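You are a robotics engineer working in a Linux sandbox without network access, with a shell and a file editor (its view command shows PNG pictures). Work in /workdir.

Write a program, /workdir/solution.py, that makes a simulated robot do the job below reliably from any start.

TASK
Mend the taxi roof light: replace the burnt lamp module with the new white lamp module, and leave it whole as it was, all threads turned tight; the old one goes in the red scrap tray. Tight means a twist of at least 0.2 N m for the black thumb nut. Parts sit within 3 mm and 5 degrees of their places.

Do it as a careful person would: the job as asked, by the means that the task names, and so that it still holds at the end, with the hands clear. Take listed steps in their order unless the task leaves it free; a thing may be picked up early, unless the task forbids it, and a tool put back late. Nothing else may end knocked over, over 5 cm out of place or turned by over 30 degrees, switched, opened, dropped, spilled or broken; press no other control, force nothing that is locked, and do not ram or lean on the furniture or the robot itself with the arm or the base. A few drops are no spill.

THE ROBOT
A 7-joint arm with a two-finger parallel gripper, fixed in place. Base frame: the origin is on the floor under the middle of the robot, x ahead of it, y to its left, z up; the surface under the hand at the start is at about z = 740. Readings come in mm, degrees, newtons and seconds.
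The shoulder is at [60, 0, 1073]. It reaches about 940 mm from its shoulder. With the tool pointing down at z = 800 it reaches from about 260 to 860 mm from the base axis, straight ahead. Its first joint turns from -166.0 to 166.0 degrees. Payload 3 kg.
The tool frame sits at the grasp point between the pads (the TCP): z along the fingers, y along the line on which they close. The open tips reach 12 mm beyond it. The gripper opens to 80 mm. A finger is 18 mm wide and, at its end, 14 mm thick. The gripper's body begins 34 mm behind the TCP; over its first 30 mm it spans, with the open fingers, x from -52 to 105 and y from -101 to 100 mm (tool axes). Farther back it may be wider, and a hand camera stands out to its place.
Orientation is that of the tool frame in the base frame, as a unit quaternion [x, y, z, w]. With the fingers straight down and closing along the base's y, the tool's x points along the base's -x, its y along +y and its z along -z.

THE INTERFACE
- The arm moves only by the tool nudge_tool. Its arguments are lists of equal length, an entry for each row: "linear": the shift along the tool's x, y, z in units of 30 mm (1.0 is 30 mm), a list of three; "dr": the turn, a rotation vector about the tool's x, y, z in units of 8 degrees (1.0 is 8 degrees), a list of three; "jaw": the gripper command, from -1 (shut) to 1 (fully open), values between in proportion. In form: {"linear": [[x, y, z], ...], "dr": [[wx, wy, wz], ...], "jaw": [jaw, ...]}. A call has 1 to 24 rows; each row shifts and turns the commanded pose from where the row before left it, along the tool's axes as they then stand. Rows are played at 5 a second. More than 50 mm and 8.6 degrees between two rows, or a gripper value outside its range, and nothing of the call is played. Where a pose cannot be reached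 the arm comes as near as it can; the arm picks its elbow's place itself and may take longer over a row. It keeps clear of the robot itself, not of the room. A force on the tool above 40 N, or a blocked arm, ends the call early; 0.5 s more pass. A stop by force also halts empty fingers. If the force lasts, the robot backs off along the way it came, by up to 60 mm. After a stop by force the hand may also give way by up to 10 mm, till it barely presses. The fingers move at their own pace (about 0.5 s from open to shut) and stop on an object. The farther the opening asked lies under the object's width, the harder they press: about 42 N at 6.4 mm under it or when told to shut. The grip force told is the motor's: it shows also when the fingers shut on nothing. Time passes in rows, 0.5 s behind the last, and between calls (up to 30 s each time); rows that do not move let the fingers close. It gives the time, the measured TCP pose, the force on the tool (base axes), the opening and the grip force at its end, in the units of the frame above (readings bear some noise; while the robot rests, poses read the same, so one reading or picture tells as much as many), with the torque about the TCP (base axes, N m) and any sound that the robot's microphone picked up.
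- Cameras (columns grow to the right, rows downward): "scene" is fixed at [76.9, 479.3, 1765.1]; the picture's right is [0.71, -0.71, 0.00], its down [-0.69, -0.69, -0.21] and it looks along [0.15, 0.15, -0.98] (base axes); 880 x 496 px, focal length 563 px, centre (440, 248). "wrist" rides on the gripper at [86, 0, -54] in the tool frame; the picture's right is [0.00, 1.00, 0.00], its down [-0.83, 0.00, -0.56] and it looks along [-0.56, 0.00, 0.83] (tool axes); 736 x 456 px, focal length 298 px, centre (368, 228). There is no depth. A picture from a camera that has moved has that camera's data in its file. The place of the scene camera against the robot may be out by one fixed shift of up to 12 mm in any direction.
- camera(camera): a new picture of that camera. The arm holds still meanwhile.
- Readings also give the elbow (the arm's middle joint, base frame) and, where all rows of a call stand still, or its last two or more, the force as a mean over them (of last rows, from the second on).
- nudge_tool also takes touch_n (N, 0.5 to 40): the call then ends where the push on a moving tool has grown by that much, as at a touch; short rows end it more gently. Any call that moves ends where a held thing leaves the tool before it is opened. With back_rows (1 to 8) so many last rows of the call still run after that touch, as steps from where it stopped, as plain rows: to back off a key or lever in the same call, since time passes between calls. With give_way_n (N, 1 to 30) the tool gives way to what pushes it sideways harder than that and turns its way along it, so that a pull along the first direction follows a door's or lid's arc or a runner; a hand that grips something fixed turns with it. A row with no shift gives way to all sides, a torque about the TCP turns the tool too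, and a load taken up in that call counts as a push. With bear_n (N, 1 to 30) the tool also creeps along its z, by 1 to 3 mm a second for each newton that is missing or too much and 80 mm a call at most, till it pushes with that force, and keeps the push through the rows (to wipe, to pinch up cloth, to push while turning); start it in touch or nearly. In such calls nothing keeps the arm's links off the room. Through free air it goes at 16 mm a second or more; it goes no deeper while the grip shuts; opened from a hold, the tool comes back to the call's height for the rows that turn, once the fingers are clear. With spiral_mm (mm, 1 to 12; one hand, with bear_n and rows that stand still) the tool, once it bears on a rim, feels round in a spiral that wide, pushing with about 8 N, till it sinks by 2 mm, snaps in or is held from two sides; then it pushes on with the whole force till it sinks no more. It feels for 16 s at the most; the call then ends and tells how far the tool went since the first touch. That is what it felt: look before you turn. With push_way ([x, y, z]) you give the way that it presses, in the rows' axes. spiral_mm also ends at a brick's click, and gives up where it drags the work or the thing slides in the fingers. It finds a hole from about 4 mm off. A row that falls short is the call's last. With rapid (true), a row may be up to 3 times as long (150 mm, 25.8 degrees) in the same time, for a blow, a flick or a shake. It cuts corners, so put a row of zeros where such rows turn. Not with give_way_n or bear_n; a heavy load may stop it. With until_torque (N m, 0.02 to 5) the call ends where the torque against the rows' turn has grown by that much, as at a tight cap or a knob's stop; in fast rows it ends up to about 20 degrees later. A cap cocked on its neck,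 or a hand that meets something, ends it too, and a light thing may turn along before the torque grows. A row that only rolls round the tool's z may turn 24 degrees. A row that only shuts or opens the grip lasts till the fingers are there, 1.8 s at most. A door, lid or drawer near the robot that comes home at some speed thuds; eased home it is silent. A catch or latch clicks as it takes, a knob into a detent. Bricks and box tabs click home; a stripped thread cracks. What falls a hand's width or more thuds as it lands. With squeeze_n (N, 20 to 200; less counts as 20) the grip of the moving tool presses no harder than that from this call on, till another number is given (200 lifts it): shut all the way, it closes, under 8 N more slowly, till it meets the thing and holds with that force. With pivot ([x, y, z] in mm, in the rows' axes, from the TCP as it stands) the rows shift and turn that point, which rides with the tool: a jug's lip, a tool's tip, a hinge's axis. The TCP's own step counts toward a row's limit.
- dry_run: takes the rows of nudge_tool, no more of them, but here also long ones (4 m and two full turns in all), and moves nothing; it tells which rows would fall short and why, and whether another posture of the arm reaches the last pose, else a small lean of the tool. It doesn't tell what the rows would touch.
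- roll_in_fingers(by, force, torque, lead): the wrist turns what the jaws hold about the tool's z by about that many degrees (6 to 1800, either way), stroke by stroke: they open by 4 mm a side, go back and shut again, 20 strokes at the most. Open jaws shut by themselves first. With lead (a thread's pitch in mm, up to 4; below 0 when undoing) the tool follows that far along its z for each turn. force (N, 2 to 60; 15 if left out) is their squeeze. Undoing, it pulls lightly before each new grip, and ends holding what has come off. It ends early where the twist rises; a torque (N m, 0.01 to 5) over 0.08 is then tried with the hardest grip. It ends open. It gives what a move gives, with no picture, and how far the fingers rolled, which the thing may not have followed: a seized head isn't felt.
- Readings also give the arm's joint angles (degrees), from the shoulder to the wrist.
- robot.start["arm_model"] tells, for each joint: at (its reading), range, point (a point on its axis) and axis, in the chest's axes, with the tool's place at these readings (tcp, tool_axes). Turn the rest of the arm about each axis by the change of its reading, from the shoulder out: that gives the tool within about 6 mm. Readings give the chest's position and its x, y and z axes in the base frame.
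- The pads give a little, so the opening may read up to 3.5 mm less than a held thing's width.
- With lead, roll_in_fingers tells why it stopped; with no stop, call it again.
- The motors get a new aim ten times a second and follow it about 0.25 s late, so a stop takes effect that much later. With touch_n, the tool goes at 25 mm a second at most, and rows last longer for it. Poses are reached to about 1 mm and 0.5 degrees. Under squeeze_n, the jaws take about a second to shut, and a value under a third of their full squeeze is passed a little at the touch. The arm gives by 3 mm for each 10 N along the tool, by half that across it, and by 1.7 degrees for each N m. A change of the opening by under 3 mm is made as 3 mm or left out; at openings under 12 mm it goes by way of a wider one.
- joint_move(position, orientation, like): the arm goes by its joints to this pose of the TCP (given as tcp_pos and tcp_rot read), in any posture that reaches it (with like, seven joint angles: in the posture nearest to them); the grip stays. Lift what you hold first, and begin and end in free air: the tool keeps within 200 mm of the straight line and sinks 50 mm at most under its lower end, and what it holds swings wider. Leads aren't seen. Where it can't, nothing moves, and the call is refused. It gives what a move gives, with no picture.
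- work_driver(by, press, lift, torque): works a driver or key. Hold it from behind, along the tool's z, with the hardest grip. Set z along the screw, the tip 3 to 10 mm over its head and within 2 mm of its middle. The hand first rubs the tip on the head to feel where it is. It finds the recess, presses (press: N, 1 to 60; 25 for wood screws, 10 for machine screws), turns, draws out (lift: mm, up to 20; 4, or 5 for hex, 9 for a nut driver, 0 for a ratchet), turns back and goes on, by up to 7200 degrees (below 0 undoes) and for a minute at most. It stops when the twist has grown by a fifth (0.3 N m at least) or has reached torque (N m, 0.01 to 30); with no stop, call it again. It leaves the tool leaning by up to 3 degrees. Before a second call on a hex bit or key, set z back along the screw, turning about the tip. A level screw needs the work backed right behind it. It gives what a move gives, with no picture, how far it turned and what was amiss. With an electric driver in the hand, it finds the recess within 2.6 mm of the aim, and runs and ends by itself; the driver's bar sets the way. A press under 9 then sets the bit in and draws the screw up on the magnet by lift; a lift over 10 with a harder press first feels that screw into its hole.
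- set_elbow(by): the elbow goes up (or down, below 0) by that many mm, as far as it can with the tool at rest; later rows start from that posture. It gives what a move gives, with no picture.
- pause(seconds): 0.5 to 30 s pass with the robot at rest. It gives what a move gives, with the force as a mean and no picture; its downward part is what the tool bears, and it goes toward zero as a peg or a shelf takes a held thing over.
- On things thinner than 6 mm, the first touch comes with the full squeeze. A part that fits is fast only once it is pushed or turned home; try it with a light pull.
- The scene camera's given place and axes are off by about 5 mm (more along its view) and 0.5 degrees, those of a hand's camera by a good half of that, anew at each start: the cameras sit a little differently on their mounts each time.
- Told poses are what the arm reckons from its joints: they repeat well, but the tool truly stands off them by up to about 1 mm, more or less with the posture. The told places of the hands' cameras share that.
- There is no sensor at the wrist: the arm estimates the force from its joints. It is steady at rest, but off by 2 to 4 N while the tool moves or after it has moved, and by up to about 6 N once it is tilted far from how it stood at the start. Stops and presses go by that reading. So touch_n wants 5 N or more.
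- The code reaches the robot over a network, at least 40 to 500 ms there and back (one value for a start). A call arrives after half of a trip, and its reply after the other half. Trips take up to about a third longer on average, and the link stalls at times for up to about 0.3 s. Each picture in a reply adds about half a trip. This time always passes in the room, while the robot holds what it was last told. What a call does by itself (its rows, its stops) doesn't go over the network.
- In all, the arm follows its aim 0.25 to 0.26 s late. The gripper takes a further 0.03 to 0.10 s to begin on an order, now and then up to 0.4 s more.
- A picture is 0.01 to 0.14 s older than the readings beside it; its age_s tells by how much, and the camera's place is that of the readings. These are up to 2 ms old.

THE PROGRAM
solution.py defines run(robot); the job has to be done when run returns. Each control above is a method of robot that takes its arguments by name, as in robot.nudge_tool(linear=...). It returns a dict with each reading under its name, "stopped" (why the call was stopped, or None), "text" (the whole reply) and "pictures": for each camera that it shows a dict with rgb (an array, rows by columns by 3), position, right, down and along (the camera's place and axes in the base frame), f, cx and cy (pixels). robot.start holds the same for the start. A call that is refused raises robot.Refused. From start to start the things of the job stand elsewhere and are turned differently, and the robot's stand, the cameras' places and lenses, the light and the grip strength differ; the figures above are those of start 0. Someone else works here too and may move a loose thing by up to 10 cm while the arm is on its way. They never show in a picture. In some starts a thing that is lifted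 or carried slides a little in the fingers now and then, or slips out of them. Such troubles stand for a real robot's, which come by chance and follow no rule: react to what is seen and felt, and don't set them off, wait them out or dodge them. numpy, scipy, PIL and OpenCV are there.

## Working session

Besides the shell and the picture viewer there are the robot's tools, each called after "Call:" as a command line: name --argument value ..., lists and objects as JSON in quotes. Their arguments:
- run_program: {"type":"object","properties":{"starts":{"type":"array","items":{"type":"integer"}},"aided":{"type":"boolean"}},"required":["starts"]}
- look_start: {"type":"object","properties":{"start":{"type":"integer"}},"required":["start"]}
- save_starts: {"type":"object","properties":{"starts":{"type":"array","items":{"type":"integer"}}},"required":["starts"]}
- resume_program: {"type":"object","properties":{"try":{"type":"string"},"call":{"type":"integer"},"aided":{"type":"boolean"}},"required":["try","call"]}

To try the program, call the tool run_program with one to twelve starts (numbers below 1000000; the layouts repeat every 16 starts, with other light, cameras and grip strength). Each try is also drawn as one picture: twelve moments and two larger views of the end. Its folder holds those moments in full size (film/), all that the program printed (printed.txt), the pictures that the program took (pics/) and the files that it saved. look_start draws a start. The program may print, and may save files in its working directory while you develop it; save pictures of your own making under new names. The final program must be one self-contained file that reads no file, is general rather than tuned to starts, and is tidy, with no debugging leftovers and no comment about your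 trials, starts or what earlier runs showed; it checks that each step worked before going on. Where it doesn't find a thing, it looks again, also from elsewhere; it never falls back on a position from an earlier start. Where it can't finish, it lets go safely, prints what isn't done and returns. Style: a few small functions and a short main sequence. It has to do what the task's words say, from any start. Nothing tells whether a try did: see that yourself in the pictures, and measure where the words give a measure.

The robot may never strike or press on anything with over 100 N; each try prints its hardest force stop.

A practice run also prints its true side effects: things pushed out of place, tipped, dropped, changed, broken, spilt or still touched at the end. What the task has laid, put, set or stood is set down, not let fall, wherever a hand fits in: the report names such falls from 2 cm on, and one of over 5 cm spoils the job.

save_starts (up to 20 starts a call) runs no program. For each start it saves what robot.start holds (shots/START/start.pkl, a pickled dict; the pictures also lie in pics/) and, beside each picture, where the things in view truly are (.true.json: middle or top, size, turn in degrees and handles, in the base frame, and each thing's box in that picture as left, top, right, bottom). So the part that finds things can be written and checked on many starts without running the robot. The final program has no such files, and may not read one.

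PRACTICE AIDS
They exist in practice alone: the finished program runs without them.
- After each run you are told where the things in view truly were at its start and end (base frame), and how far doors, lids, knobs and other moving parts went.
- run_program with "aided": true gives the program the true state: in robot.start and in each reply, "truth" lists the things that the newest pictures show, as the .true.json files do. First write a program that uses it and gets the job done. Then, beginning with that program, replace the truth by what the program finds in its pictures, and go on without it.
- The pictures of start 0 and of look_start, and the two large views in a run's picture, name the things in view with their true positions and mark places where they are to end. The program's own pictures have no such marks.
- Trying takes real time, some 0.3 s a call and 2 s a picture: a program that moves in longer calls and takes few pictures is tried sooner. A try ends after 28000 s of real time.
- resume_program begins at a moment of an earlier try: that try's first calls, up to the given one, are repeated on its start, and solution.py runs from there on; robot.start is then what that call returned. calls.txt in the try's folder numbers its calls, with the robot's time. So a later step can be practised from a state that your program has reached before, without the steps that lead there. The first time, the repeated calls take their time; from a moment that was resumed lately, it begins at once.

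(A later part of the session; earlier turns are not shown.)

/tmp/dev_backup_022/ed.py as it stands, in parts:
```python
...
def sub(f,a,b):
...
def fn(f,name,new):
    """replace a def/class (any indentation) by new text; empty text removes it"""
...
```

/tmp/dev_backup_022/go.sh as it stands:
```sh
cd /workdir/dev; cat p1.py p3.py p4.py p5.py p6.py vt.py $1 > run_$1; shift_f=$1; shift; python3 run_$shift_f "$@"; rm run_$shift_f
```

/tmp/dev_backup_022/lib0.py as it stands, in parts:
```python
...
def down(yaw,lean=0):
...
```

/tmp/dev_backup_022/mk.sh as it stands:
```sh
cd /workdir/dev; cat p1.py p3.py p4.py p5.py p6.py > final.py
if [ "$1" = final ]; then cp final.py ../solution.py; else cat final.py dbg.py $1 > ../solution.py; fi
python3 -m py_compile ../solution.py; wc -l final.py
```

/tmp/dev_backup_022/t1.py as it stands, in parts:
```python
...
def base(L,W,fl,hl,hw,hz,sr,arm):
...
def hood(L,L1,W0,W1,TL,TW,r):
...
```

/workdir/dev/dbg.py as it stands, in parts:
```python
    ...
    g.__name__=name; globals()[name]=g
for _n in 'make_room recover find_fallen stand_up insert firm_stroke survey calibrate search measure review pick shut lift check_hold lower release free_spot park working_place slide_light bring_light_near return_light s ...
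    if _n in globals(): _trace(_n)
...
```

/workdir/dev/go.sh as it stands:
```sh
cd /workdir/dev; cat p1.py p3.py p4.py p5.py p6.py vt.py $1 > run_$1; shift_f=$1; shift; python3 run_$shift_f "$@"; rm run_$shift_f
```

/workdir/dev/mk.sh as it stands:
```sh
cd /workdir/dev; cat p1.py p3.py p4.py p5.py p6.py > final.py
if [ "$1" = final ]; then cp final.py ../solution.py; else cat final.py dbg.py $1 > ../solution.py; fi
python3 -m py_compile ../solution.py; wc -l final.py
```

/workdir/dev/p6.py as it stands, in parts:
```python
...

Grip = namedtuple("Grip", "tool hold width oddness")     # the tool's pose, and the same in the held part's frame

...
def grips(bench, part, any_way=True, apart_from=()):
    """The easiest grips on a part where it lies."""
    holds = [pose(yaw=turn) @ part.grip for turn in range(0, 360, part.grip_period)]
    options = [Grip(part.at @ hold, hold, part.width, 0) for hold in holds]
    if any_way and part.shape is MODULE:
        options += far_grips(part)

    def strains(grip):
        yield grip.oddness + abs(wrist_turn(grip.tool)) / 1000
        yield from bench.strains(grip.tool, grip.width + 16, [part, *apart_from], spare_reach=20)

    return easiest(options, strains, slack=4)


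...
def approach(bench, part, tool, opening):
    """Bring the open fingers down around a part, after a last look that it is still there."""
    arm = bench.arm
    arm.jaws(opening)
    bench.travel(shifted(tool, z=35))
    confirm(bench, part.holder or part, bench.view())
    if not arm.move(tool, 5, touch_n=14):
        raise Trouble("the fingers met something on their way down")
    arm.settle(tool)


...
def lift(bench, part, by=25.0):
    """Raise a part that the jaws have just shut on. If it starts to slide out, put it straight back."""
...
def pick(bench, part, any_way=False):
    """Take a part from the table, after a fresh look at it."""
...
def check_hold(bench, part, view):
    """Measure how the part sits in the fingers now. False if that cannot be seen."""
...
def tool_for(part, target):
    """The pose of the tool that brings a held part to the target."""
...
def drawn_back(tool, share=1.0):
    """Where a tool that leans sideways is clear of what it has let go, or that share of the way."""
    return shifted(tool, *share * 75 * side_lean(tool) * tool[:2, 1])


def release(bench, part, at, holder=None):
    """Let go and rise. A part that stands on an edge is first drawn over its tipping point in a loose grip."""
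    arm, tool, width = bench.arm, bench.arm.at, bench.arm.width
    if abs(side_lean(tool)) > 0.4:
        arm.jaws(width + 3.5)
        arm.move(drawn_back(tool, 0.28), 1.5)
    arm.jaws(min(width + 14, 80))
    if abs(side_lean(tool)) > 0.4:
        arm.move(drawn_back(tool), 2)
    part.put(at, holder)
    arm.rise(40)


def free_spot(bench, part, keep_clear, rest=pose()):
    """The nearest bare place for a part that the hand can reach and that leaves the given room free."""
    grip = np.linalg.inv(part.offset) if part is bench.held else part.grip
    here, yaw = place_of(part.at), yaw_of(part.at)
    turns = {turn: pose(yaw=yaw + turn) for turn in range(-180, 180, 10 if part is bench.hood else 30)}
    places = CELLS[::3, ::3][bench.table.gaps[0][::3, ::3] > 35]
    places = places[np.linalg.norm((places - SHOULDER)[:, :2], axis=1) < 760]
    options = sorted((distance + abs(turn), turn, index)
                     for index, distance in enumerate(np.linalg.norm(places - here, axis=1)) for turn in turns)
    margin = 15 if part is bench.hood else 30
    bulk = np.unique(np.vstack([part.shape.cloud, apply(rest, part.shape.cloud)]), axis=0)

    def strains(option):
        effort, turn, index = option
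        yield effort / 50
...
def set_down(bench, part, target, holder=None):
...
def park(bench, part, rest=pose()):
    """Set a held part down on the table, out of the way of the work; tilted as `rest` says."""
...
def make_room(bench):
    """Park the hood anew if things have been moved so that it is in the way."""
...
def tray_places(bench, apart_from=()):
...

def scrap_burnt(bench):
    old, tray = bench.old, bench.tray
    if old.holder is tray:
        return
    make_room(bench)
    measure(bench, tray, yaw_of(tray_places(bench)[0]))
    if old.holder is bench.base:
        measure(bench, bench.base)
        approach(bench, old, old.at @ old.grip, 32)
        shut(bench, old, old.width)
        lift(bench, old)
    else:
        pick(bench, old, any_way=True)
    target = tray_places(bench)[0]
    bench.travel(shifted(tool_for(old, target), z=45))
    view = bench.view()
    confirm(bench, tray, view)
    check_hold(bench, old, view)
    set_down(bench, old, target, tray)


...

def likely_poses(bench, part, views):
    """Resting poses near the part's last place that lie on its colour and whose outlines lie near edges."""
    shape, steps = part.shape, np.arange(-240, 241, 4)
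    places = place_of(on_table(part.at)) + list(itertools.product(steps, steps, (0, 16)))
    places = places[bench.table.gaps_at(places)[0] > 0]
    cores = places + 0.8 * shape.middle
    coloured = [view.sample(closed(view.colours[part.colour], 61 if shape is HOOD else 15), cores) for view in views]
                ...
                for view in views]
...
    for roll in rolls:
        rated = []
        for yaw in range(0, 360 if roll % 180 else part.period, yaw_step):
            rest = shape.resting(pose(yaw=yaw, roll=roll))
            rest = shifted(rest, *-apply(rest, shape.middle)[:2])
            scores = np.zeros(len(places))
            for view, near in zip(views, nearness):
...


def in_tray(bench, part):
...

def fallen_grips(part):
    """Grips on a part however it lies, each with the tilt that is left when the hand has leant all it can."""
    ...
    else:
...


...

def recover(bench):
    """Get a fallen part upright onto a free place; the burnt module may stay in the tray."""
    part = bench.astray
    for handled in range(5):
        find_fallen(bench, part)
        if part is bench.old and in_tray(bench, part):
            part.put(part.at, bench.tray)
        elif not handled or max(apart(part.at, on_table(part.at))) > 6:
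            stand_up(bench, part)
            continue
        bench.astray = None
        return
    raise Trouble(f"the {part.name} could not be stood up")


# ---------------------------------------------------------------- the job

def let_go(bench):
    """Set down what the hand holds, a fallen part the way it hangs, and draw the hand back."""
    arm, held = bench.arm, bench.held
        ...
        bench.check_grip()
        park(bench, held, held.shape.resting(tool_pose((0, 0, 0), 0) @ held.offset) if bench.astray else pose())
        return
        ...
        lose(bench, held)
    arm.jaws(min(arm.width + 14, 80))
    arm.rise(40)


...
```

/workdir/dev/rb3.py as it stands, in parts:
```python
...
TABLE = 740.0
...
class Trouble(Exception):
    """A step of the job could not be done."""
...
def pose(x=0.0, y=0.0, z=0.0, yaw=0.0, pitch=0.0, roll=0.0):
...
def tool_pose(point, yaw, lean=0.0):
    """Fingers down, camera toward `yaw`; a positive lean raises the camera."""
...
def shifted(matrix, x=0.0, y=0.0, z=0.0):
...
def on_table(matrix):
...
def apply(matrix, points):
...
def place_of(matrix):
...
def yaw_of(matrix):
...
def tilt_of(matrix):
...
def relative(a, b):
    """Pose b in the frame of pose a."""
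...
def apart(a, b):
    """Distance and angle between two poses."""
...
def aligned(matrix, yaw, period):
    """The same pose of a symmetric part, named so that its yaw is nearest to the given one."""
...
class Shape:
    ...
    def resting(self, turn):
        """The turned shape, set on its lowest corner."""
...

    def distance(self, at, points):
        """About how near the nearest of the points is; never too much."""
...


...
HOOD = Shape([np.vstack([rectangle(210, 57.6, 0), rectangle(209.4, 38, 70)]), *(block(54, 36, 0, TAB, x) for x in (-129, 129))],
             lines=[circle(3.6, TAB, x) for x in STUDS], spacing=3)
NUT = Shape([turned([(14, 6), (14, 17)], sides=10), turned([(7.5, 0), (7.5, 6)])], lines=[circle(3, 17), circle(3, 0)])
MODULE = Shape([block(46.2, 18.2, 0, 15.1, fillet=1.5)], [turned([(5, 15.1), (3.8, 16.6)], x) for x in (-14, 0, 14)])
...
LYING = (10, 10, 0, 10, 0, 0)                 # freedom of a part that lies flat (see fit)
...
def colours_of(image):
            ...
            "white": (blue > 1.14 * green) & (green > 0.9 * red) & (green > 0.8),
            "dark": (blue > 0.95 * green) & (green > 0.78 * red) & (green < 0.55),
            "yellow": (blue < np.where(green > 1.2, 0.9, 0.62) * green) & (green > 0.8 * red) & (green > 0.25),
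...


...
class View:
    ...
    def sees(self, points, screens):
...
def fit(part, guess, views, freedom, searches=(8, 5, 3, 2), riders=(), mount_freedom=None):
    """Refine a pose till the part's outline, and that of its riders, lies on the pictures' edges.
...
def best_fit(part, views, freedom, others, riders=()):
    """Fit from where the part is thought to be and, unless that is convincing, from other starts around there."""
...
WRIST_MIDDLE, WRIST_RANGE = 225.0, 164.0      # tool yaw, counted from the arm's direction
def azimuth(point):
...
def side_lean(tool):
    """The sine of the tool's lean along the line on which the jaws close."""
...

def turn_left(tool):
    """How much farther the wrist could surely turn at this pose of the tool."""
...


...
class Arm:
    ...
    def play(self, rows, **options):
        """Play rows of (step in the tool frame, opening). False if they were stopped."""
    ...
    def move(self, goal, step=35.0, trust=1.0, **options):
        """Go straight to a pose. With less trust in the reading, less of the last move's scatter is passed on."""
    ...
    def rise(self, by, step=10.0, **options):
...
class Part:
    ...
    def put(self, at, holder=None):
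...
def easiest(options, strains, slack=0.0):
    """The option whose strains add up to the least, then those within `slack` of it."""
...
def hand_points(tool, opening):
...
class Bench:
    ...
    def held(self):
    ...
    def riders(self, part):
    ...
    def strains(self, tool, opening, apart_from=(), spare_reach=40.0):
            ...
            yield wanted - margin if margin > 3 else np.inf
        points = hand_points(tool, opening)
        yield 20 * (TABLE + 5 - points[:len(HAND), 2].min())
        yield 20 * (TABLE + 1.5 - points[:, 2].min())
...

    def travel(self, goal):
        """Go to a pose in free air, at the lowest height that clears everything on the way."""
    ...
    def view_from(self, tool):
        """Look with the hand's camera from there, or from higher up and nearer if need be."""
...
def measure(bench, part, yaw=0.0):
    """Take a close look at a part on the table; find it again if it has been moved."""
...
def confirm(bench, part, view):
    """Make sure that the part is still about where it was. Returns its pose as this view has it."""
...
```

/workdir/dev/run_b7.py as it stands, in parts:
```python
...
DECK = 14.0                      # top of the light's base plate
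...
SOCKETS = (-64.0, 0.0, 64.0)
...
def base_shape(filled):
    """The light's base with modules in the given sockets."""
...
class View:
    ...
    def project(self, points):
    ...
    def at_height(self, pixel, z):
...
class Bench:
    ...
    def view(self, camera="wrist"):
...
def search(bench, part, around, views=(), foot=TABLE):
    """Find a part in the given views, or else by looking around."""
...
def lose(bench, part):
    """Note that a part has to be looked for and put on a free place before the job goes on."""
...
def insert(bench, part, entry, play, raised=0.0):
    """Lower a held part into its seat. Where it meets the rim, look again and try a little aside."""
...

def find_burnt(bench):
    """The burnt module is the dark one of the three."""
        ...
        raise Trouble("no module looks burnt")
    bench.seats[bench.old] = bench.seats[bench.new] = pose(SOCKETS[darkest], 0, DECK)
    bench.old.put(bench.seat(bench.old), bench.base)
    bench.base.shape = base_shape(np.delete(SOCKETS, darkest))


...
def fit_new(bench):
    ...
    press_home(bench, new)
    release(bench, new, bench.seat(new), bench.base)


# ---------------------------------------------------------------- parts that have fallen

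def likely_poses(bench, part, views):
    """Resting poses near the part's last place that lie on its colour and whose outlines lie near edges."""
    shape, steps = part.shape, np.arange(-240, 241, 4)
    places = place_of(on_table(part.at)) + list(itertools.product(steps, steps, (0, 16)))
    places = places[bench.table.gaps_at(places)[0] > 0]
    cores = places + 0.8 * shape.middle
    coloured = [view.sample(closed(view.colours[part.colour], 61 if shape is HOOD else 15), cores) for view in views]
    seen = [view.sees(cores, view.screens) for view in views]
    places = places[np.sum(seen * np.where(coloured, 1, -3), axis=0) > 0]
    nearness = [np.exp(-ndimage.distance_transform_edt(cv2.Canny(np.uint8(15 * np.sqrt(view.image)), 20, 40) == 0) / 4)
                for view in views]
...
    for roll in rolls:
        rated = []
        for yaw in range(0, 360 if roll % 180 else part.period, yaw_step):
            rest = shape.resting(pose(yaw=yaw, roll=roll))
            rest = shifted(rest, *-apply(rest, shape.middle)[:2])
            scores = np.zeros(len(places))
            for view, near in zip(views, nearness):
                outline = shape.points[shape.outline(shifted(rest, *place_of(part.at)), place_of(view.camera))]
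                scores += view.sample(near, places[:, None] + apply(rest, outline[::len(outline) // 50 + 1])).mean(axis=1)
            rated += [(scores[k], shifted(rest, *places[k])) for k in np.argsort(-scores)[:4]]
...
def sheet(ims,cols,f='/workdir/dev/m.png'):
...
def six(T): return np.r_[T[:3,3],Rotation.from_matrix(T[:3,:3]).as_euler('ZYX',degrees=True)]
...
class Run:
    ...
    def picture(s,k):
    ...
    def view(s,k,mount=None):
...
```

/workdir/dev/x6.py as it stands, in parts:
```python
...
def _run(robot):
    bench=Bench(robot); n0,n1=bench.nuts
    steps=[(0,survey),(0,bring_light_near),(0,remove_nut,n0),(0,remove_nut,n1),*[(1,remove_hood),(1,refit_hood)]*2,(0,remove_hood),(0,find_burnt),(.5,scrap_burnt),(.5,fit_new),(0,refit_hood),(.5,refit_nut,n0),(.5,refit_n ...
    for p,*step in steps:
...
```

```bash
cd /workdir/dev; grep -c FALLEN ../runs/023_start{34,42,45}/log.txt; grep -n FALLEN ../runs/023_start{34,42,45}/log.txt | awk -F: '{c[$1]++; print c[$1]-1,$3}' | grep -v hood | cut -c1-60 | head -24; cat > b6.py <<'E'
ims=[]
for a in sys.argv[2:]:
    st,i=map(int,a.split(':')); R=Run(int(sys.argv[1]),st); F=[f for f in R.F if f[1].startswith('fallen')]
    n,name,g,ks=F[i]
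    for k in ks[3:]:
        v=R.view(k); T=[t for kk in ks for t in R.V[kk]['truth'] if name.split()[-1] in t['name']]; t=min(T,key=lambda t:np.linalg.norm(np.array(t['centre'])[:2]-v.tool[:2,3]))
        c=v.project(np.array([t['centre']],float))[0]; im=cv2.getRectSubPix(R.picture(k)['rgb'][:,:,::-1].copy(),(200,130),tuple(map(float,c)))
        im=cv2.resize(im,None,fx=2,fy=2,interpolation=cv2.INTER_CUBIC); cv2.putText(im,f'{st}:{i} {k}',(5,20),0,.6,(0,0,255),2); ims.append(im)
sheet(ims,3)
E
sh go.sh b6.py 23 34:7 42:7 45:9
```

```text
../runs/023_start34/log.txt:14
../runs/023_start42/log.txt:14
../runs/023_start45/log.txt:15
6  581 1330.2    FALLEN burnt module [185. 635. 748.] tilt 8
7  600 1379.6    FALLEN burnt module [184. 635. 749.] tilt 1
8  638 1466.8    FALLEN burnt module [134. 681. 763.] tilt 4
9  657 1515.6    FALLEN burnt module [132. 681. 761.] tilt 1
10  676 1565.0    FALLEN burnt module [132. 682. 761.] tilt 
11  695 1612.6    FALLEN burnt module [207. 696. 760.] tilt 
12  714 1660.1    FALLEN burnt module [130. 683. 760.] tilt 
13  733 1708.2    FALLEN burnt module [133. 681. 758.] tilt 
7  692 1450.0    FALLEN new module [141. 664. 748.] tilt 0 t
8  716 1502.3    FALLEN new module [141. 663. 747.] tilt 1 t
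9  739 1552.0    FALLEN new module [141. 663. 747.] tilt 0 t
10  763 1602.4    FALLEN new module [141. 664. 748.] tilt 1 
11  787 1653.3    FALLEN new module [141. 664. 747.] tilt 1 
12  811 1704.7    FALLEN new module [141. 663. 747.] tilt 0 
13  835 1757.3    FALLEN new module [141. 663. 747.] tilt 1 
6  650 1360.6    FALLEN new module [181. 841. 747.] tilt 0 t
7  688 1428.1    FALLEN new module [ 16. 750. 748.] tilt 1 t
8  975 1860.7    FALLEN thumb nut [540. 577. 766.] tilt 64 t
9  998 1911.4    FALLEN thumb nut [524. 479. 754.] tilt 90 t
10 1022 1965.1    FALLEN thumb nut [524. 479. 754.] tilt 90 
11 1046 2017.7    FALLEN thumb nut [524. 479. 753.] tilt 90 
12 1069 2067.8    FALLEN thumb nut [524. 479. 753.] tilt 90 
13 1093 2120.6    FALLEN thumb nut [539. 604. 754.] tilt 77 
14 1116 2172.3    FALLEN thumb nut [541. 608. 748.] tilt 1 t
```

View /workdir/dev/m.png

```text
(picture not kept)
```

```bash
cd /workdir; sed -n '/^ 572 .*FALLEN/,/^ 660 /p' runs/023_start35/log.txt | sed -e 's/(the readings are.*one.}//' -e 's/; the commanded pose.*}//' | grep -v -E "let_go|recover|find_fallen" | cut -c1-190; sed -n '578,586p;609,614p' runs/023_start35/calls.txt | cut -c1-200; cd dev; cat > b7.py <<'E'
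R=Run(23,34); ks=[f for f in R.F if f[1].startswith('fallen')][8][3]; ims=[cv2.resize(R.picture(k)['rgb'][:,:,::-1],(552,342)) for k in ks[:3]]
R=Run(23,35); ks=[k for k in R.V if 573<k<584 or 602<k<612 or 630<k<641]; print(ks); ims+=[cv2.resize(R.picture(k)['rgb'][:,:,::-1],(552,342)) for k in ks[:3]]
sheet(ims,3)
E
sh go.sh b7.py
```

```text
 572 1513.4    FALLEN hood [327. 550. 779.] tilt 72 truth (array([ 0.,  0., -1.]), 72)
 572 1513.4   stand_up hood
 576 1542.6    confirm hood
 576 1542.6     fit hood 0.98 d [-0.92 -0.36 -0.36 -0.    0.    0.  ] v [576] truth-est [ 0.2 -0.6 -0.3] 0.1 tilt 72
 582 1548.9    shut hood 69.50
 583 1549.8       * nudge_tool {'stopped': 'stopped in row 1: the force on the tool passed its limit at 43 N  [334.6, 552.2, 806.9] F [-0.6, -1.5, -1.1] w 71.0
 583 1549.8     = shut  [334.6, 552.2, 806.9] F [-0.6, -1.5, -1.1] w 71.0 0.1 cpu0
 583 1549.8    lift hood
 584 1551.4     !! lift Trouble('the hood slipped out of the fingers') w 0.0
 601 1603.7    FALLEN hood [325. 551. 779.] tilt 71 truth (array([-0.,  0., -1.]), 72)
 601 1603.7   stand_up hood
 605 1633.1    confirm hood
 605 1633.1     fit hood 0.99 d [-1.19 -0.88 -0.32  0.09  0.    0.  ] v [605] truth-est [-0.2 -1.  -0.1] 0.3 tilt 72
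 611 1639.3    shut hood 69.50
 612 1644.9     !! shut Trouble('the jaws did not get hold of the hood') w 58.1
 613 1646.5     * nudge_tool {'stopped': 'stopped in row 1: the force on the tool passed its limit at 81 N  [333.1, 556.2, 818.8] F [0.0, -1.6, -2.6] w 42.9
 629 1698.2    FALLEN hood [319. 555. 780.] tilt 69 truth (array([0., 0., 0.]), 69)
 629 1698.2   stand_up hood
 633 1728.1    confirm hood
 633 1728.1     fit hood 0.98 d [-1.12 -0.23 -0.12  0.04  0.    0.  ] v [633] truth-est [ 0.5 -1.   0.3] -0.4 tilt 69
 639 1734.9    shut hood 69.50
 640 1740.5     = shut  [327.3, 556.2, 805.6] F [5.0, -2.2, 38.9] w 71.8 39.8 cpu0
 640 1740.5    lift hood
 641 1741.5       * nudge_tool {'stopped': 'stopped in row 3: the force on the tool passed its limit at 59 N  [327.3, 556.5, 811.9] F [1.1, -1.6, -0.4] w 64.4
 642 1742.4       * nudge_tool {'stopped': "stopped in row 2: the force on the tool changed by as much as was asked [328.4, 563.0, 835.0] F [-1.9, -3.8, 10.9] w 1.2
 643 1744.1     !! lift Trouble('the hood could not be lifted') w 80.0
 660 1795.9    FALLEN hood [343. 565. 772.] tilt 88 truth (array([-0., -0.,  0.]), 88)
578 1545.8 s nudge_tool
579 1546.6 s nudge_tool
580 1547.4 s nudge_tool
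581 1548.2 s nudge_tool
582 1548.9 s nudge_tool
583 1549.8 s nudge_tool
584 1551.4 s nudge_tool
585 1552.4 s nudge_tool
586 1554.0 s nudge_tool
609 1637.7 s nudge_tool
610 1638.5 s nudge_tool
611 1639.3 s nudge_tool
612 1644.9 s nudge_tool
613 1646.5 s nudge_tool
614 1648.0 s nudge_tool
[576, 605, 633]
```

View /workdir/dev/m.png

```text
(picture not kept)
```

```bash
cd /workdir/dev; cat > b8.py <<'E'
R=Run(23,34); ks=[f for f in R.F if f[1].startswith('fallen')][8][3]
for k in ks[:3]:
    v=R.view(k); t=[t for t in v.truth if 'burnt' in t['name']][0]; c=v.project(np.array([t['centre']],float))[0].round().astype(int)
    r,g,b=v.image.transpose(2,0,1); tan=(g>.76*r)&(g<.98*r)&(b>.45*r)&(g-b>.14*r)&(r>70)
    print(t['centre'],t['tilt'],v.image[c[1],c[0]]/np.median(v.image[tan],axis=0),v.colours['dark'][c[1]-4:c[1]+5,c[0]-4:c[0]+5].mean())
E
sh go.sh b8.py
cat > e3.py <<'E'
from ed import *
sub('p1','''    def distance(self, at, points):''','''    def lying(self, turn):
        """The turned shape, resting with its middle over the origin."""
        rest = self.resting(turn)
        return shifted(rest, *-apply(rest, self.middle)[:2])

    def distance(self, at, points):''')
sub('p3','(green > 0.78 * red) & (green < 0.55),','(green > 0.78 * red) & (green < np.where(blue > 1.14 * green, 0.72, 0.55)),')
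fn('p4','jaws','''
    def jaws(self, opening, squeeze=200):
        self.play([(np.eye(4), opening)], squeeze_n=squeeze)
        self.gripped = self.width
''')
sub('p4','''def turn_left(tool):''','''def inward_lean(tool):
    """The sine of the angle by which the fingers point back at the robot."""
    return -tool[:3, 2] @ pose(yaw=azimuth(place_of(tool)))[:3, 0]


def turn_left(tool):''')
sub('p5','''        points = hand_points(tool, opening)
''','''        yield 300 * (inward_lean(tool) - 0.5)
        points = hand_points(tool, opening)
''')
sub('p6','''Grip = namedtuple("Grip", "tool hold width oddness")     # the tool's pose, and the same in the held part's frame''',
'''# The tool's pose, the same in the held part's frame, and the least tilt with which the part can then be set down.
Grip = namedtuple("Grip", "tool hold width oddness tilted", defaults=[0, pose()])''')
sub('p6','hold, part.width, 0) for hold','hold, part.width) for hold')
sub('p6','''    bench.travel(shifted(tool, z=35))
    confirm''','''    bench.travel(tool @ pose(z=-38))
    confirm''')
fn('p6','shut','''
def shut(bench, part, width, squeeze=200):
    arm = bench.arm
    arm.jaws(0, squeeze)
    if arm.reading["stopped"] or abs(arm.width - width) > 3:
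        raise Trouble(f"the jaws did not get hold of the {part.name}")
''')
sub('p6','share * 75 * side_lean','share * 85 * side_lean')
fn('p6','release','''
def release(bench, part, at, holder=None):
    """Let go and rise. A part that stands on an edge is drawn over its tipping point while the grip loosens."""
    arm, wide = bench.arm, min(bench.arm.width + 14, 80)
    if abs(side_lean(arm.at)) > 0.4:
        step = relative(arm.at, drawn_back(arm.at, 1 / 24))
        arm.play([(step, opening) for opening in [0] * 3 + [arm.width + 3.5] * 7 + [wide] * 14])
    arm.jaws(wide)
    part.put(at, holder)
    arm.rise(40)
''')
sub('p6','axis=1) < 760]','axis=1) < (760 if tilt_of(rest) < 1 else 700)]')
fn('p6','scrap_burnt','''
def lay_in_tray(bench, rest=pose()):
    old, target = bench.old, tray_places(bench)[0] @ rest
    bench.travel(shifted(tool_for(old, target), z=45))
    view = bench.view()
    confirm(bench, bench.tray, view)
    check_hold(bench, old, view)
    set_down(bench, old, target, bench.tray)


def scrap_burnt(bench):
    old = bench.old
    if old.holder is bench.tray:
        return
    make_room(bench)
    measure(bench, bench.tray, yaw_of(tray_places(bench)[0]))
    if old.holder is bench.base:
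        measure(bench, bench.base)
        approach(bench, old, old.at @ old.grip, 32)
        shut(bench, old, old.width)
        lift(bench, old)
    else:
        pick(bench, old, any_way=True)
    lay_in_tray(bench)
''')
sub('p6','''            rest = shape.resting(pose(yaw=yaw, roll=roll))
            rest = shifted(rest, *-apply(rest, shape.middle)[:2])
''','''            rest = shape.lying(pose(yaw=yaw, roll=roll))
''')
sub('p6','''    rolls, yaw_step = {HOOD: ((0, 25, 75, 98, 122, 180), 4), NUT: ((0, 46, 90, 180), 30), MODULE: ((0, 90, 180), 15)}[shape]
''','''    rolls, yaw_step = WAYS_TO_LIE[shape]
''')
sub('p6','''def likely_poses(''','''WAYS_TO_LIE = {HOOD: ((0, 17, 42, 75, 98, 122, 180), 4),       # rolls, and the step in yaw to try them at
               NUT: ((0, 46, 90, 180), 30),
               MODULE: ((0, 90, 180), 15)}


def likely_poses(''')
fn('p6','find_fallen','''
def lookalikes(shape, at):
    """Poses that are easily mistaken for this one."""
    middle, length = pose(*shape.middle), shape.corners[:, 0].max()
    changes = [pose(share * length) for share in (-0.24, -0.16, -0.08, 0, 0.08, 0.16, 0.24)]
    changes += [pose(roll=roll) for roll in (-90, -20, 20, 90, 180)]
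    return [at @ middle @ change @ np.linalg.inv(middle) for change in changes]


def fit_fallen(part, guesses, views):
    """The best of the poses that the guesses lead to, with its merit."""
    def rated(guess):
        at, share = fit(part, guess, views, (10, 10, 10, 20, 20, 20), (12, 8, 5, 3, 2))
        corners = apply(at, part.shape.corners)
        sunk = TABLE - corners[:, 2].min()
        unseen = np.mean([~view.sees(corners, view.screens) for view in views])
        return at, share - max(sunk - 2, 0) / 10 - max(unseen - 0.5, 0) - tilt_of(at) / 1500

    return max(map(rated, guesses), key=lambda result: result[1])


def find_fallen(bench, part):
    """Find how a fallen part lies, from three sides: first from high up, then from near. It may have pushed the base."""
    yaw = yaw_of(part.at)
    bench.arm.jaws(80)
    for height in (240, 200 if part is bench.hood else 125):
        over = place_of(on_table(part.at)) + (0, 0, height)
        views = [bench.view_from(tool_pose(over, azimuth(over) + WRIST_MIDDLE + turn) @ pose(height / 4 - 15))
                 for turn in (-110, 0, 110)]
        for view in views:
            del view.screens[part], view.screens[bench.tray]
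        at, merit = fit_fallen(part, [part.at, *likely_poses(bench, part, views)], views)
        at, merit = fit_fallen(part, lookalikes(part.shape, at), views)
        if merit > 0.42:
            part.put(aligned(at, yaw, 180) if part is bench.hood else at)
    if merit < (0.42 if part is bench.old and in_tray(bench, part) else 0.55):
        raise Trouble(f"the fallen {part.name} is nowhere to be seen")
    for view in views:
        view.screens[part] = part.shape, part.at
    at, share = best_fit(bench.base, views, LYING, [pose(y=y) for y in (-20, 20, -40, 40)], bench.riders(bench.base))
    if share > 0.7:
        bench.base.put(at)
''')
fn('p6','fallen_grips','''
def hood_grips(hood):
    """Grips on a hood however it lies: by its sides, where the jaws may turn it a little, or by its top and rim."""
    for side, turn in itertools.product((-1, 1), (0, 180)):
        hand, usual = tool_pose((0, 0, 0), turn), pose(yaw=turn) @ hood.grip
        for skew in (0, 10, 20):
            yield Grip(hood.at @ usual @ pose(roll=side * skew), usual, hood.width, skew)
        for hold, width, roll in ((pose(0, 23.7 * side, 35, roll=-90 * side), 69.5, 42), (pose(z=12, roll=180), 55.5, 140)):
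            yield Grip(hood.at @ hold @ hand, hold @ hand, width, tilted=pose(roll=side * roll))


def small_grips(part):
    """Grips on a nut or module however it lies: by its sides or ends, leaning any way, or by its top and bottom."""
    turns, offs, height = (range(0, 360, 18), [0], 11.5) if part.shape is NUT else (range(0, 360, 90), [0, -1, 1], 8)
    for turn, off, back in itertools.product(turns, offs, (7, 10)):
        width, spare = (45.5, 7) if part.shape is MODULE and turn % 180 else (part.width, 17)
        pinch, oddness = pose(yaw=turn) @ pose(off * spare), back + 10 * abs(off)
        for lean in range(-180, 180, 4):
            hold, last = (pinch @ tool_pose((0, 0, height), 0, angle) @ pose(z=-back) for angle in (lean, np.clip(lean, -26, 44)))
            yield Grip(part.at @ hold, hold, width, oddness, last @ np.linalg.inv(hold))
        for flip in (0, 180):
            hold = pinch @ pose(z=8.3, roll=90) @ tool_pose((0, 0, back), flip)
            yield Grip(part.at @ hold, hold, 16, oddness, tool_pose((0, 0, 0), 0) @ np.linalg.inv(hold))
''')
fn('p6','stand_up','''
def take_fallen(bench, part):
    """Take a fallen part as it lies, gently at first. Returns how to set it down so that it rocks toward upright."""
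    def opening(grip):
        return 80 if part is bench.hood else grip.width + 12

    def strains(grip):
        yield np.inf if tilt_of(grip.tool) < 130 else grip.oddness + tilt_of(grip.tilted) * (part is not bench.old)
        yield (180 - tilt_of(grip.tool)) / 15 + (180 - tilt_of(grip.hold)) / 20 + 20 * abs(side_lean(grip.tool))
        yield from bench.strains(grip.tool, opening(grip), [part], spare_reach=20)

    grip = easiest(hood_grips(part) if part is bench.hood else small_grips(part), strains)[0]
    approach(bench, part, grip.tool, opening(grip))
    for squeeze in (20, 200):
        shut(bench, part, grip.width, squeeze)
    part.put(grip.tool @ np.linalg.inv(grip.hold))
    lift(bench, part)
    return shifted(part.shape.resting(grip.tilted), z=1.5)


def hanging(part):
    """How a held part rests if it is set down with the fingers straight down."""
    return part.shape.lying(tool_pose((0, 0, 0), 0) @ part.offset)
''')
fn('p6','recover','''
def recover(bench):
    """Get a fallen part upright onto a free place, or the burnt module into the tray."""
    part = bench.astray
    for handled in range(6):
        find_fallen(bench, part)
        if part is bench.old and in_tray(bench, part):
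            part.put(part.at, bench.tray)
        elif part is bench.old:
            measure(bench, bench.tray, yaw_of(tray_places(bench)[0]))
            take_fallen(bench, part)
            lay_in_tray(bench, hanging(part))
        elif not handled or max(apart(part.at, on_table(part.at))) > 6:
            park(bench, part, take_fallen(bench, part))
            continue
        bench.astray = None
        return
    raise Trouble(f"the {part.name} could not be stood up")
''')
sub('p6','held.shape.resting(tool_pose((0, 0, 0), 0) @ held.offset) if bench.astray','hanging(held) if bench.astray')
sub('p6','''    arm.jaws(min(arm.width + 14, 80))
    arm.rise(40)
''','''    arm.jaws(min(arm.width + 14, 80))
    arm.move(arm.at @ pose(z=-40), 10)
''')
E
python3 e3.py; sed -i 's/find_fallen stand_up/find_fallen take_fallen/' dbg.py; sh mk.sh x6.py
cat p1.py p3.py p4.py p5.py p6.py vt.py b3.py > rb3.py; (for a in "34 6 7" "32 0 6" "45 8"; do OMP_NUM_THREADS=1 python3 rb3.py 23 $a 2>&1 | sed "s/^/$a: /" | cut -c1-260; done) & (for a in "33 2 5" "37 2" "39 4" ; do OMP_NUM_THREADS=1 python3 rb3.py 23 $a 2>&1 | sed "s/^/$a: /" | cut -c1-260; done); wait
```

```text
1462 final.py
34 6 7: fallen burnt module [184.15 634.55 747.71] [  11.2     0.93 -177.04] [([105.0, 678.0, 762.0], 0), ([79.0, 823.0, 747.0], 0), ([231.0, 698.0, 762.0], 0), ([184.0, 635.0, 747.0], 180)] 14.013649940490723 0.9184397163120568
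34 6 7: fallen burnt module [184.16 634.64 747.7 ] [  11.68    0.24 -179.3 ] [([105.0, 678.0, 762.0], 0), ([79.0, 823.0, 747.0], 0), ([231.0, 698.0, 762.0], 0), ([184.0, 635.0, 747.0], 180)] 14.542957067489624 0.984975369458128
33 2 5: fallen hood [306.26 638.74 782.84] [-20.86   0.48  16.95] [([306.0, 639.0, 783.0], 17)] 52.54182696342468 0.9665054717179817
33 2 5: fallen hood [305.4  638.85 782.76] [-20.7    0.46  17.02] [([306.0, 639.0, 783.0], 17)] 46.08018779754639 0.9664027149321267
32 0 6: fallen hood [270.82 611.17 781.8 ] [-84.11   0.05 -15.81] [([272.0, 611.0, 782.0], 16)] 48.93906879425049 0.9773701974318632
32 0 6: fallen hood [270.77 611.28 781.72] [-84.07   0.04 -15.88] [([272.0, 611.0, 782.0], 16)] 47.999836921691895 0.9771093090258804
45 8: the fallen thumb nut is nowhere to be seen
45 8: fallen thumb nut [537.6  586.4  754.41] [ 81.74  20.95 -65.57] [([524.0, 479.0, 753.0], 90)] 15.01038932800293 0.4872881355932204
37 2: fallen hood [326.16 589.51 798.57] [-29.57  -0.13 -51.38] [([325.0, 590.0, 798.0], 51)] 54.895936727523804 0.9738549487469574
39 4: fallen new module [210.43 707.25 765.28] [134.73   0.49  25.26] [([211.0, 708.0, 764.0], 23), ([169.0, 600.0, 749.0], 90), ([302.0, 618.0, 762.0], 0), ([486.0, 580.0, 751.0], 0)] 12.382184743881226 0.9853801169590644Traceback (most recent call last):
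  File "/workdir/dev/run_b8.py", line 1455, in <module>
    v=R.view(k); t=[t for t in v.truth if 'burnt' in t['name']][0]; c=v.project(np.array([t['centre']],float))[0].round().astype(int)
                   ~~~~~~~~~~~~~~~~~~~~~~~~~~~~~~~~~~~~~~~~~~~~^^^
IndexError: list index out of range
```

```bash
cd /workdir; grep -c -E "pop|snap" runs/023_*/log.txt; grep -E "STATE|pop|snap|DROP" runs/023_start39/log.txt | cut -c1-210; cd dev; sed -i "s/t=\[t for t in v.truth if 'burnt' in t\['name'\]\]\[0\]/t={'centre':[285,388,752],'tilt':0}/" b8.py; sh go.sh b8.py
```

```text
runs/023_start32/log.txt:0
runs/023_start33/log.txt:0
runs/023_start34/log.txt:1
runs/023_start35/log.txt:2
runs/023_start36/log.txt:2
runs/023_start37/log.txt:0
runs/023_start39/log.txt:3
runs/023_start40/log.txt:2
runs/023_start42/log.txt:1
runs/023_start44/log.txt:0
runs/023_start45/log.txt:2
runs/023_start46/log.txt:0
 201  471.9    DROP hood [245.6  637.39 836.18 -42.46  -0.13 179.68] rel [ 19.58 -18.07  96.18   1.35]
 259  637.4  STATE [('white ', [-64.0, 1.0, 22.0], 0), ('white ', [-89.0, -107.0, 7.0], 0), ('white ', [64.0, 0.0, 22.0], 0), ('burnt ', [0.0, 0.0, 22.0], 0)]
 280  682.6    DROP hood [256.01 639.06 835.19 -44.18   0.   180.  ] rel [25.92 -9.67 95.19 -0.41]
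 329  756.0  STATE [('white ', [-89.0, -107.0, 7.0], 0)]
 351  785.6    DROP hood [244.06 650.63 835.11 -42.91  -0.28 179.62] rel [ 9.   -9.77 95.11  0.71]
 408  943.4  STATE [('white ', [-53.0, -1.0, 22.0], 0), ('white ', [-89.0, -107.0, 7.0], 0), ('white ', [75.0, 1.0, 22.0], 0), ('burnt ', [10.0, 0.0, 22.0], 0)]
 430  989.4    DROP hood [253.1  615.15 835.11 -40.83  -0.14 179.92] rel [ 27.66 -29.34  95.11   2.02]
 432  994.5      * nudge_tool {'stopped': 'stopped in row 1: the force on the tool passed its limit at 47 N (the readings are from after the stop); the commanded pose is now the measured one', 'heard': 'pop'} [
 476 1057.9  STATE [('white ', [-93.0, -120.0, 7.0], 0)]
 542 1142.1      * nudge_tool {'heard': 'pop'} [257.9, 663.3, 794.2] F [-0.1, 0.9, -1.2] w 16.9
 553 1155.8  STATE [('white ', [-64.0, -3.0, 24.0], 23), ('white ', [-94.0, -120.0, 7.0], 0), ('white ', [63.0, 0.0, 22.0], 0), ('burnt ', [219.0, 106.0, 11.0], 0)]
 586 1191.1    DROP new module [ 216.54  659.01  799.96  -30.71   -0.36 -179.8 ] rel [-25.08 -32.81  59.96  15.27]
 683 1357.5      * nudge_tool {'stopped': "stopped in row 14: the force on the tool changed by as much as was asked; the commanded pose now lies on the row's line, as far along as the tool got", 'heard': 'snap'
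 686 1360.1  STATE [('white ', [-64.0, -2.0, 23.0], 23), ('white ', [-0.0, -0.0, 21.0], 0), ('white ', [64.0, 0.0, 21.0], 0), ('burnt ', [220.0, 106.0, 10.0], 0)]
 888 1662.7  STATE [('burnt ', [220.0, 107.0, 11.0], 0)]
1004 1887.8  STATE [('burnt ', [219.0, 106.0, 11.0], 0)]
[285, 388, 752] 0 [0.59 0.59 0.63] 0.12345679012345678
[285, 388, 752] 0 [0.7  0.69 0.72] 0.0
[285, 388, 752] 0 [0.54 0.54 0.55] 0.6419753086419753
```

```bash
cd /workdir/dev; cat > b8.py <<'E'
R=Run(23,34); ks=[f for f in R.F if f[1].startswith('fallen')][8][3]
for k,c in zip(ks[:3],((353,136),(368,120),(379,137))):
    v=R.view(k)
    r,g,b=v.image.transpose(2,0,1); tan=(g>.76*r)&(g<.98*r)&(b>.45*r)&(g-b>.14*r)&(r>70)
    print(v.at_height(np.array(c),750),v.image[c[1],c[0]]/np.median(v.image[tan],axis=0),v.colours['dark'][c[1]-4:c[1]+5,c[0]-4:c[0]+5].mean())
vs=[R.view(k) for k in ks[:3]]; b=R.b; part=b.old
class T:
    def gaps_at(s,p): return [np.ones(len(p))]
b.table=T()
for view in vs: del view.screens[part], view.screens[b.tray]
at,m=fit_fallen(part,[part.at,*likely_poses(b,part,vs)],vs); print(six(at),m)
E
sh go.sh b8.py; grep -B1 -A3 "^ *[0-9]* *[0-9.]*  refit_hood" ../runs/023_start39/log.txt | tail -5 | cut -c1-170
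```

```text
[286.18 371.26 750.  ] [0.6  0.61 0.74] 1.0
[287.99 373.09 750.  ] [0.61 0.62 0.75] 1.0
[289.25 374.74 750.  ] [0.46 0.45 0.51] 1.0
[287.93 373.97 755.92  12.45   0.92 179.37] 0.880744327784174
 686 1360.1  STATE [('white ', [-64.0, -2.0, 23.0], 23), ('white ', [-0.0, -0.0, 21.0], 0), ('white ', [64.0, 0.0, 21.0], 0), ('burnt ', [220.0, 106.0, 10.0], 0)]
 686 1360.1  refit_hood
 686 1360.1   measure light's base
 691 1365.6     fit light's base 0.84 d [ 0.72  0.04  0.   -0.22  0.    0.  ] v [689, 691] truth-est [-0.7  0.6  9. ] 0.1 tilt 0
 691 1365.6     fit light's base 0.84 d [ -5.28 -10.35   0.    -0.22   0.     0.  ] v [689, 691] truth-est [-0.7  0.6  9. ] 0.1 tilt 0
```

```bash
cd /workdir/dev; python3 - <<'E'
from ed import *
sub('p3','np.where(blue > 1.14 * green, 0.72, 0.55)','np.where(blue > 1.1 * green, 0.72, 0.55)')
E
cat > b9.py <<'E'
import re
for d in sorted(glob.glob('/workdir/runs/018_*')+glob.glob('/workdir/runs/023_*')+glob.glob('/workdir/runs/022_start44')):
    L=open(d+'/log.txt').read().split('\n'); I=[i for i,l in enumerate(L) if l.endswith(' refit_hood') and i+2<len(L) and 'fit light' in L[i+2]]
    if not I: continue
    l=L[I[-1]+2]; ks=eval(re.search(r'v (\[.*?\])',l)[1]); R=Run(int(d.split('/')[-1][:3]),int(d.split('start')[-1])); vs=[R.view(k) for k in ks]; b=R.b
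    b.base.put(best_fit(b.base,vs,LYING,[])[0]); out=[]
    for v in vs: del v.screens[b.base]
    for x in SOCKETS:
        s=b.base.at@pose(x,0,DECK); at,q=fit(b.new,s,vs,(2,2,2,3,3,10)); out.append('%.2f %.1f %4.1f |'%(q,*apart(s,at)))
    print(d[-11:],*out)
E
sh go.sh b9.py
```

```text
018_start35 0.98 0.6  1.1 | 0.97 0.4  0.5 | 0.96 0.9  0.6 |
018_start38 1.00 0.4  2.0 | 0.98 0.4  1.6 | 0.93 1.9  2.4 |
018_start40 1.00 0.9  0.8 | 0.98 0.7  1.2 | 0.91 0.9  1.1 |
018_start41 0.99 0.5  0.7 | 0.99 0.4  0.9 | 0.93 0.4  1.2 |
018_start43 1.00 0.3  0.8 | 1.00 0.3  0.3 | 0.91 1.4  0.9 |
018_start47 0.98 0.8  1.0 | 0.99 1.5  0.9 | 0.91 0.6  1.1 |
018_start49 1.00 0.3  0.4 | 0.99 0.7  0.6 | 0.92 2.0  1.9 |
018_start50 0.99 0.6  0.4 | 0.99 0.5  0.7 | 0.93 1.2  1.7 |
018_start52 0.99 0.2  0.7 | 0.98 0.5  0.5 | 0.93 0.8  1.3 |
018_start58 1.00 0.3  0.6 | 0.98 0.6  1.8 | 0.93 1.7  1.2 |
022_start44 0.99 0.5  2.0 | 0.97 1.0  1.5 | 0.42 1.2  4.0 |
023_start33 0.98 0.8  1.2 | 1.00 0.5  0.5 | 0.92 0.8  1.7 |
023_start34 1.00 0.8  1.0 | 0.94 1.2  3.1 | 0.92 0.4  1.4 |
023_start35 0.99 0.6  0.7 | 0.99 0.4  0.7 | 0.94 1.2  0.8 |
023_start36 1.00 0.3  0.9 | 0.97 0.4  0.2 | 0.92 1.5  1.0 |
023_start37 0.99 0.7  1.7 | 0.97 0.6  1.7 | 0.92 1.6  3.6 |
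023_start39 0.97 6.7 25.0 | 0.99 0.5  0.6 | 0.92 1.6  0.9 |
023_start40 0.99 0.8  0.7 | 0.99 0.5  0.9 | 0.92 1.5  1.0 |
023_start42 0.99 0.7  0.9 | 0.98 0.3  0.2 | 0.91 1.6  2.0 |
023_start44 1.00 0.5  1.5 | 0.86 1.1  3.4 | 0.92 2.2  2.7 |
023_start45 1.00 1.5  1.6 | 0.95 0.7  0.5 | 0.91 0.5  1.7 |
023_start46 1.00 0.9  2.6 | 0.92 0.5  1.2 | 0.90 2.2  1.8 |
```

```bash
cd /workdir/dev; cat > e4.py <<'E'
from ed import *
fn('p6','refit_hood','')
sub('p6','''    bench.seats[bench.old] = bench.seats[bench.new] = pose(SOCKETS[darkest], 0, DECK)
    bench.old.put(bench.seat(bench.old), bench.base)
    bench.base.shape = base_shape(np.delete(SOCKETS, darkest))
''','''    work_on_socket(bench, SOCKETS[darkest], bench.old)
''')
sub('p6','''def find_burnt(bench):''','''def work_on_socket(bench, x, module):
    """From now on this is the socket to be filled; the given module was last in it."""
    bench.seats[bench.new] = pose(x, 0, DECK)
    bench.base.shape = base_shape(set(SOCKETS) - {x})
    module.put(bench.seat(bench.new), bench.base)


def find_burnt(bench):''')
sub('p6','''    release(bench, new, bench.seat(new), bench.base)
''','''    release(bench, new, bench.seat(new), bench.base)


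def check_modules(bench):
    """Make sure that a module sits square in each socket. One that does not is fitted again like the new one."""
    views = measure(bench, bench.base)
    for view in views:
        del view.screens[bench.base]
    for x in SOCKETS:
        seat = bench.base.at @ pose(x, 0, DECK)
        at, share = fit(bench.new, seat, views, (2, 2, 2, 3, 3, 10))
        if share < 0.6 or max(apart(seat, at)) > 7:
            work_on_socket(bench, x, bench.new)
            lose(bench, bench.new)
            raise Trouble("a module is out of its socket")


def refit_hood(bench):
    hood = bench.hood
    if bench.new.holder is not bench.base:
        fit_new(bench)
    check_modules(bench)
    pick(bench, hood)
    insert(bench, hood, entry=18, play=1.5)
    release(bench, hood, bench.seat(hood), bench.base)
''')
E
python3 e4.py; sed -i 's/\*\[(1,remove_hood),(1,refit_hood)\]\*2,(0,remove_hood),(0,find_burnt),(.5,scrap_burnt),(.5,fit_new),(0,refit_hood),/(1,remove_hood),(0,find_burnt),(.6,scrap_burnt),(.6,fit_new),(1,refit_hood),(1,remove_hood),(1,refit_hood),/' x6.py; sh mk.sh x6.py; grep -n "steps=" x6.py
```

```text
1483 final.py
32:    steps=[(0,survey),(0,bring_light_near),(0,remove_nut,n0),(0,remove_nut,n1),(1,remove_hood),(0,find_burnt),(.6,scrap_burnt),(.6,fit_new),(1,refit_hood),(1,remove_hood),(1,refit_hood),(.5,refit_nut,n0),(.5,refit_nut,n1),(0,return_light),(0,withdraw)]
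```

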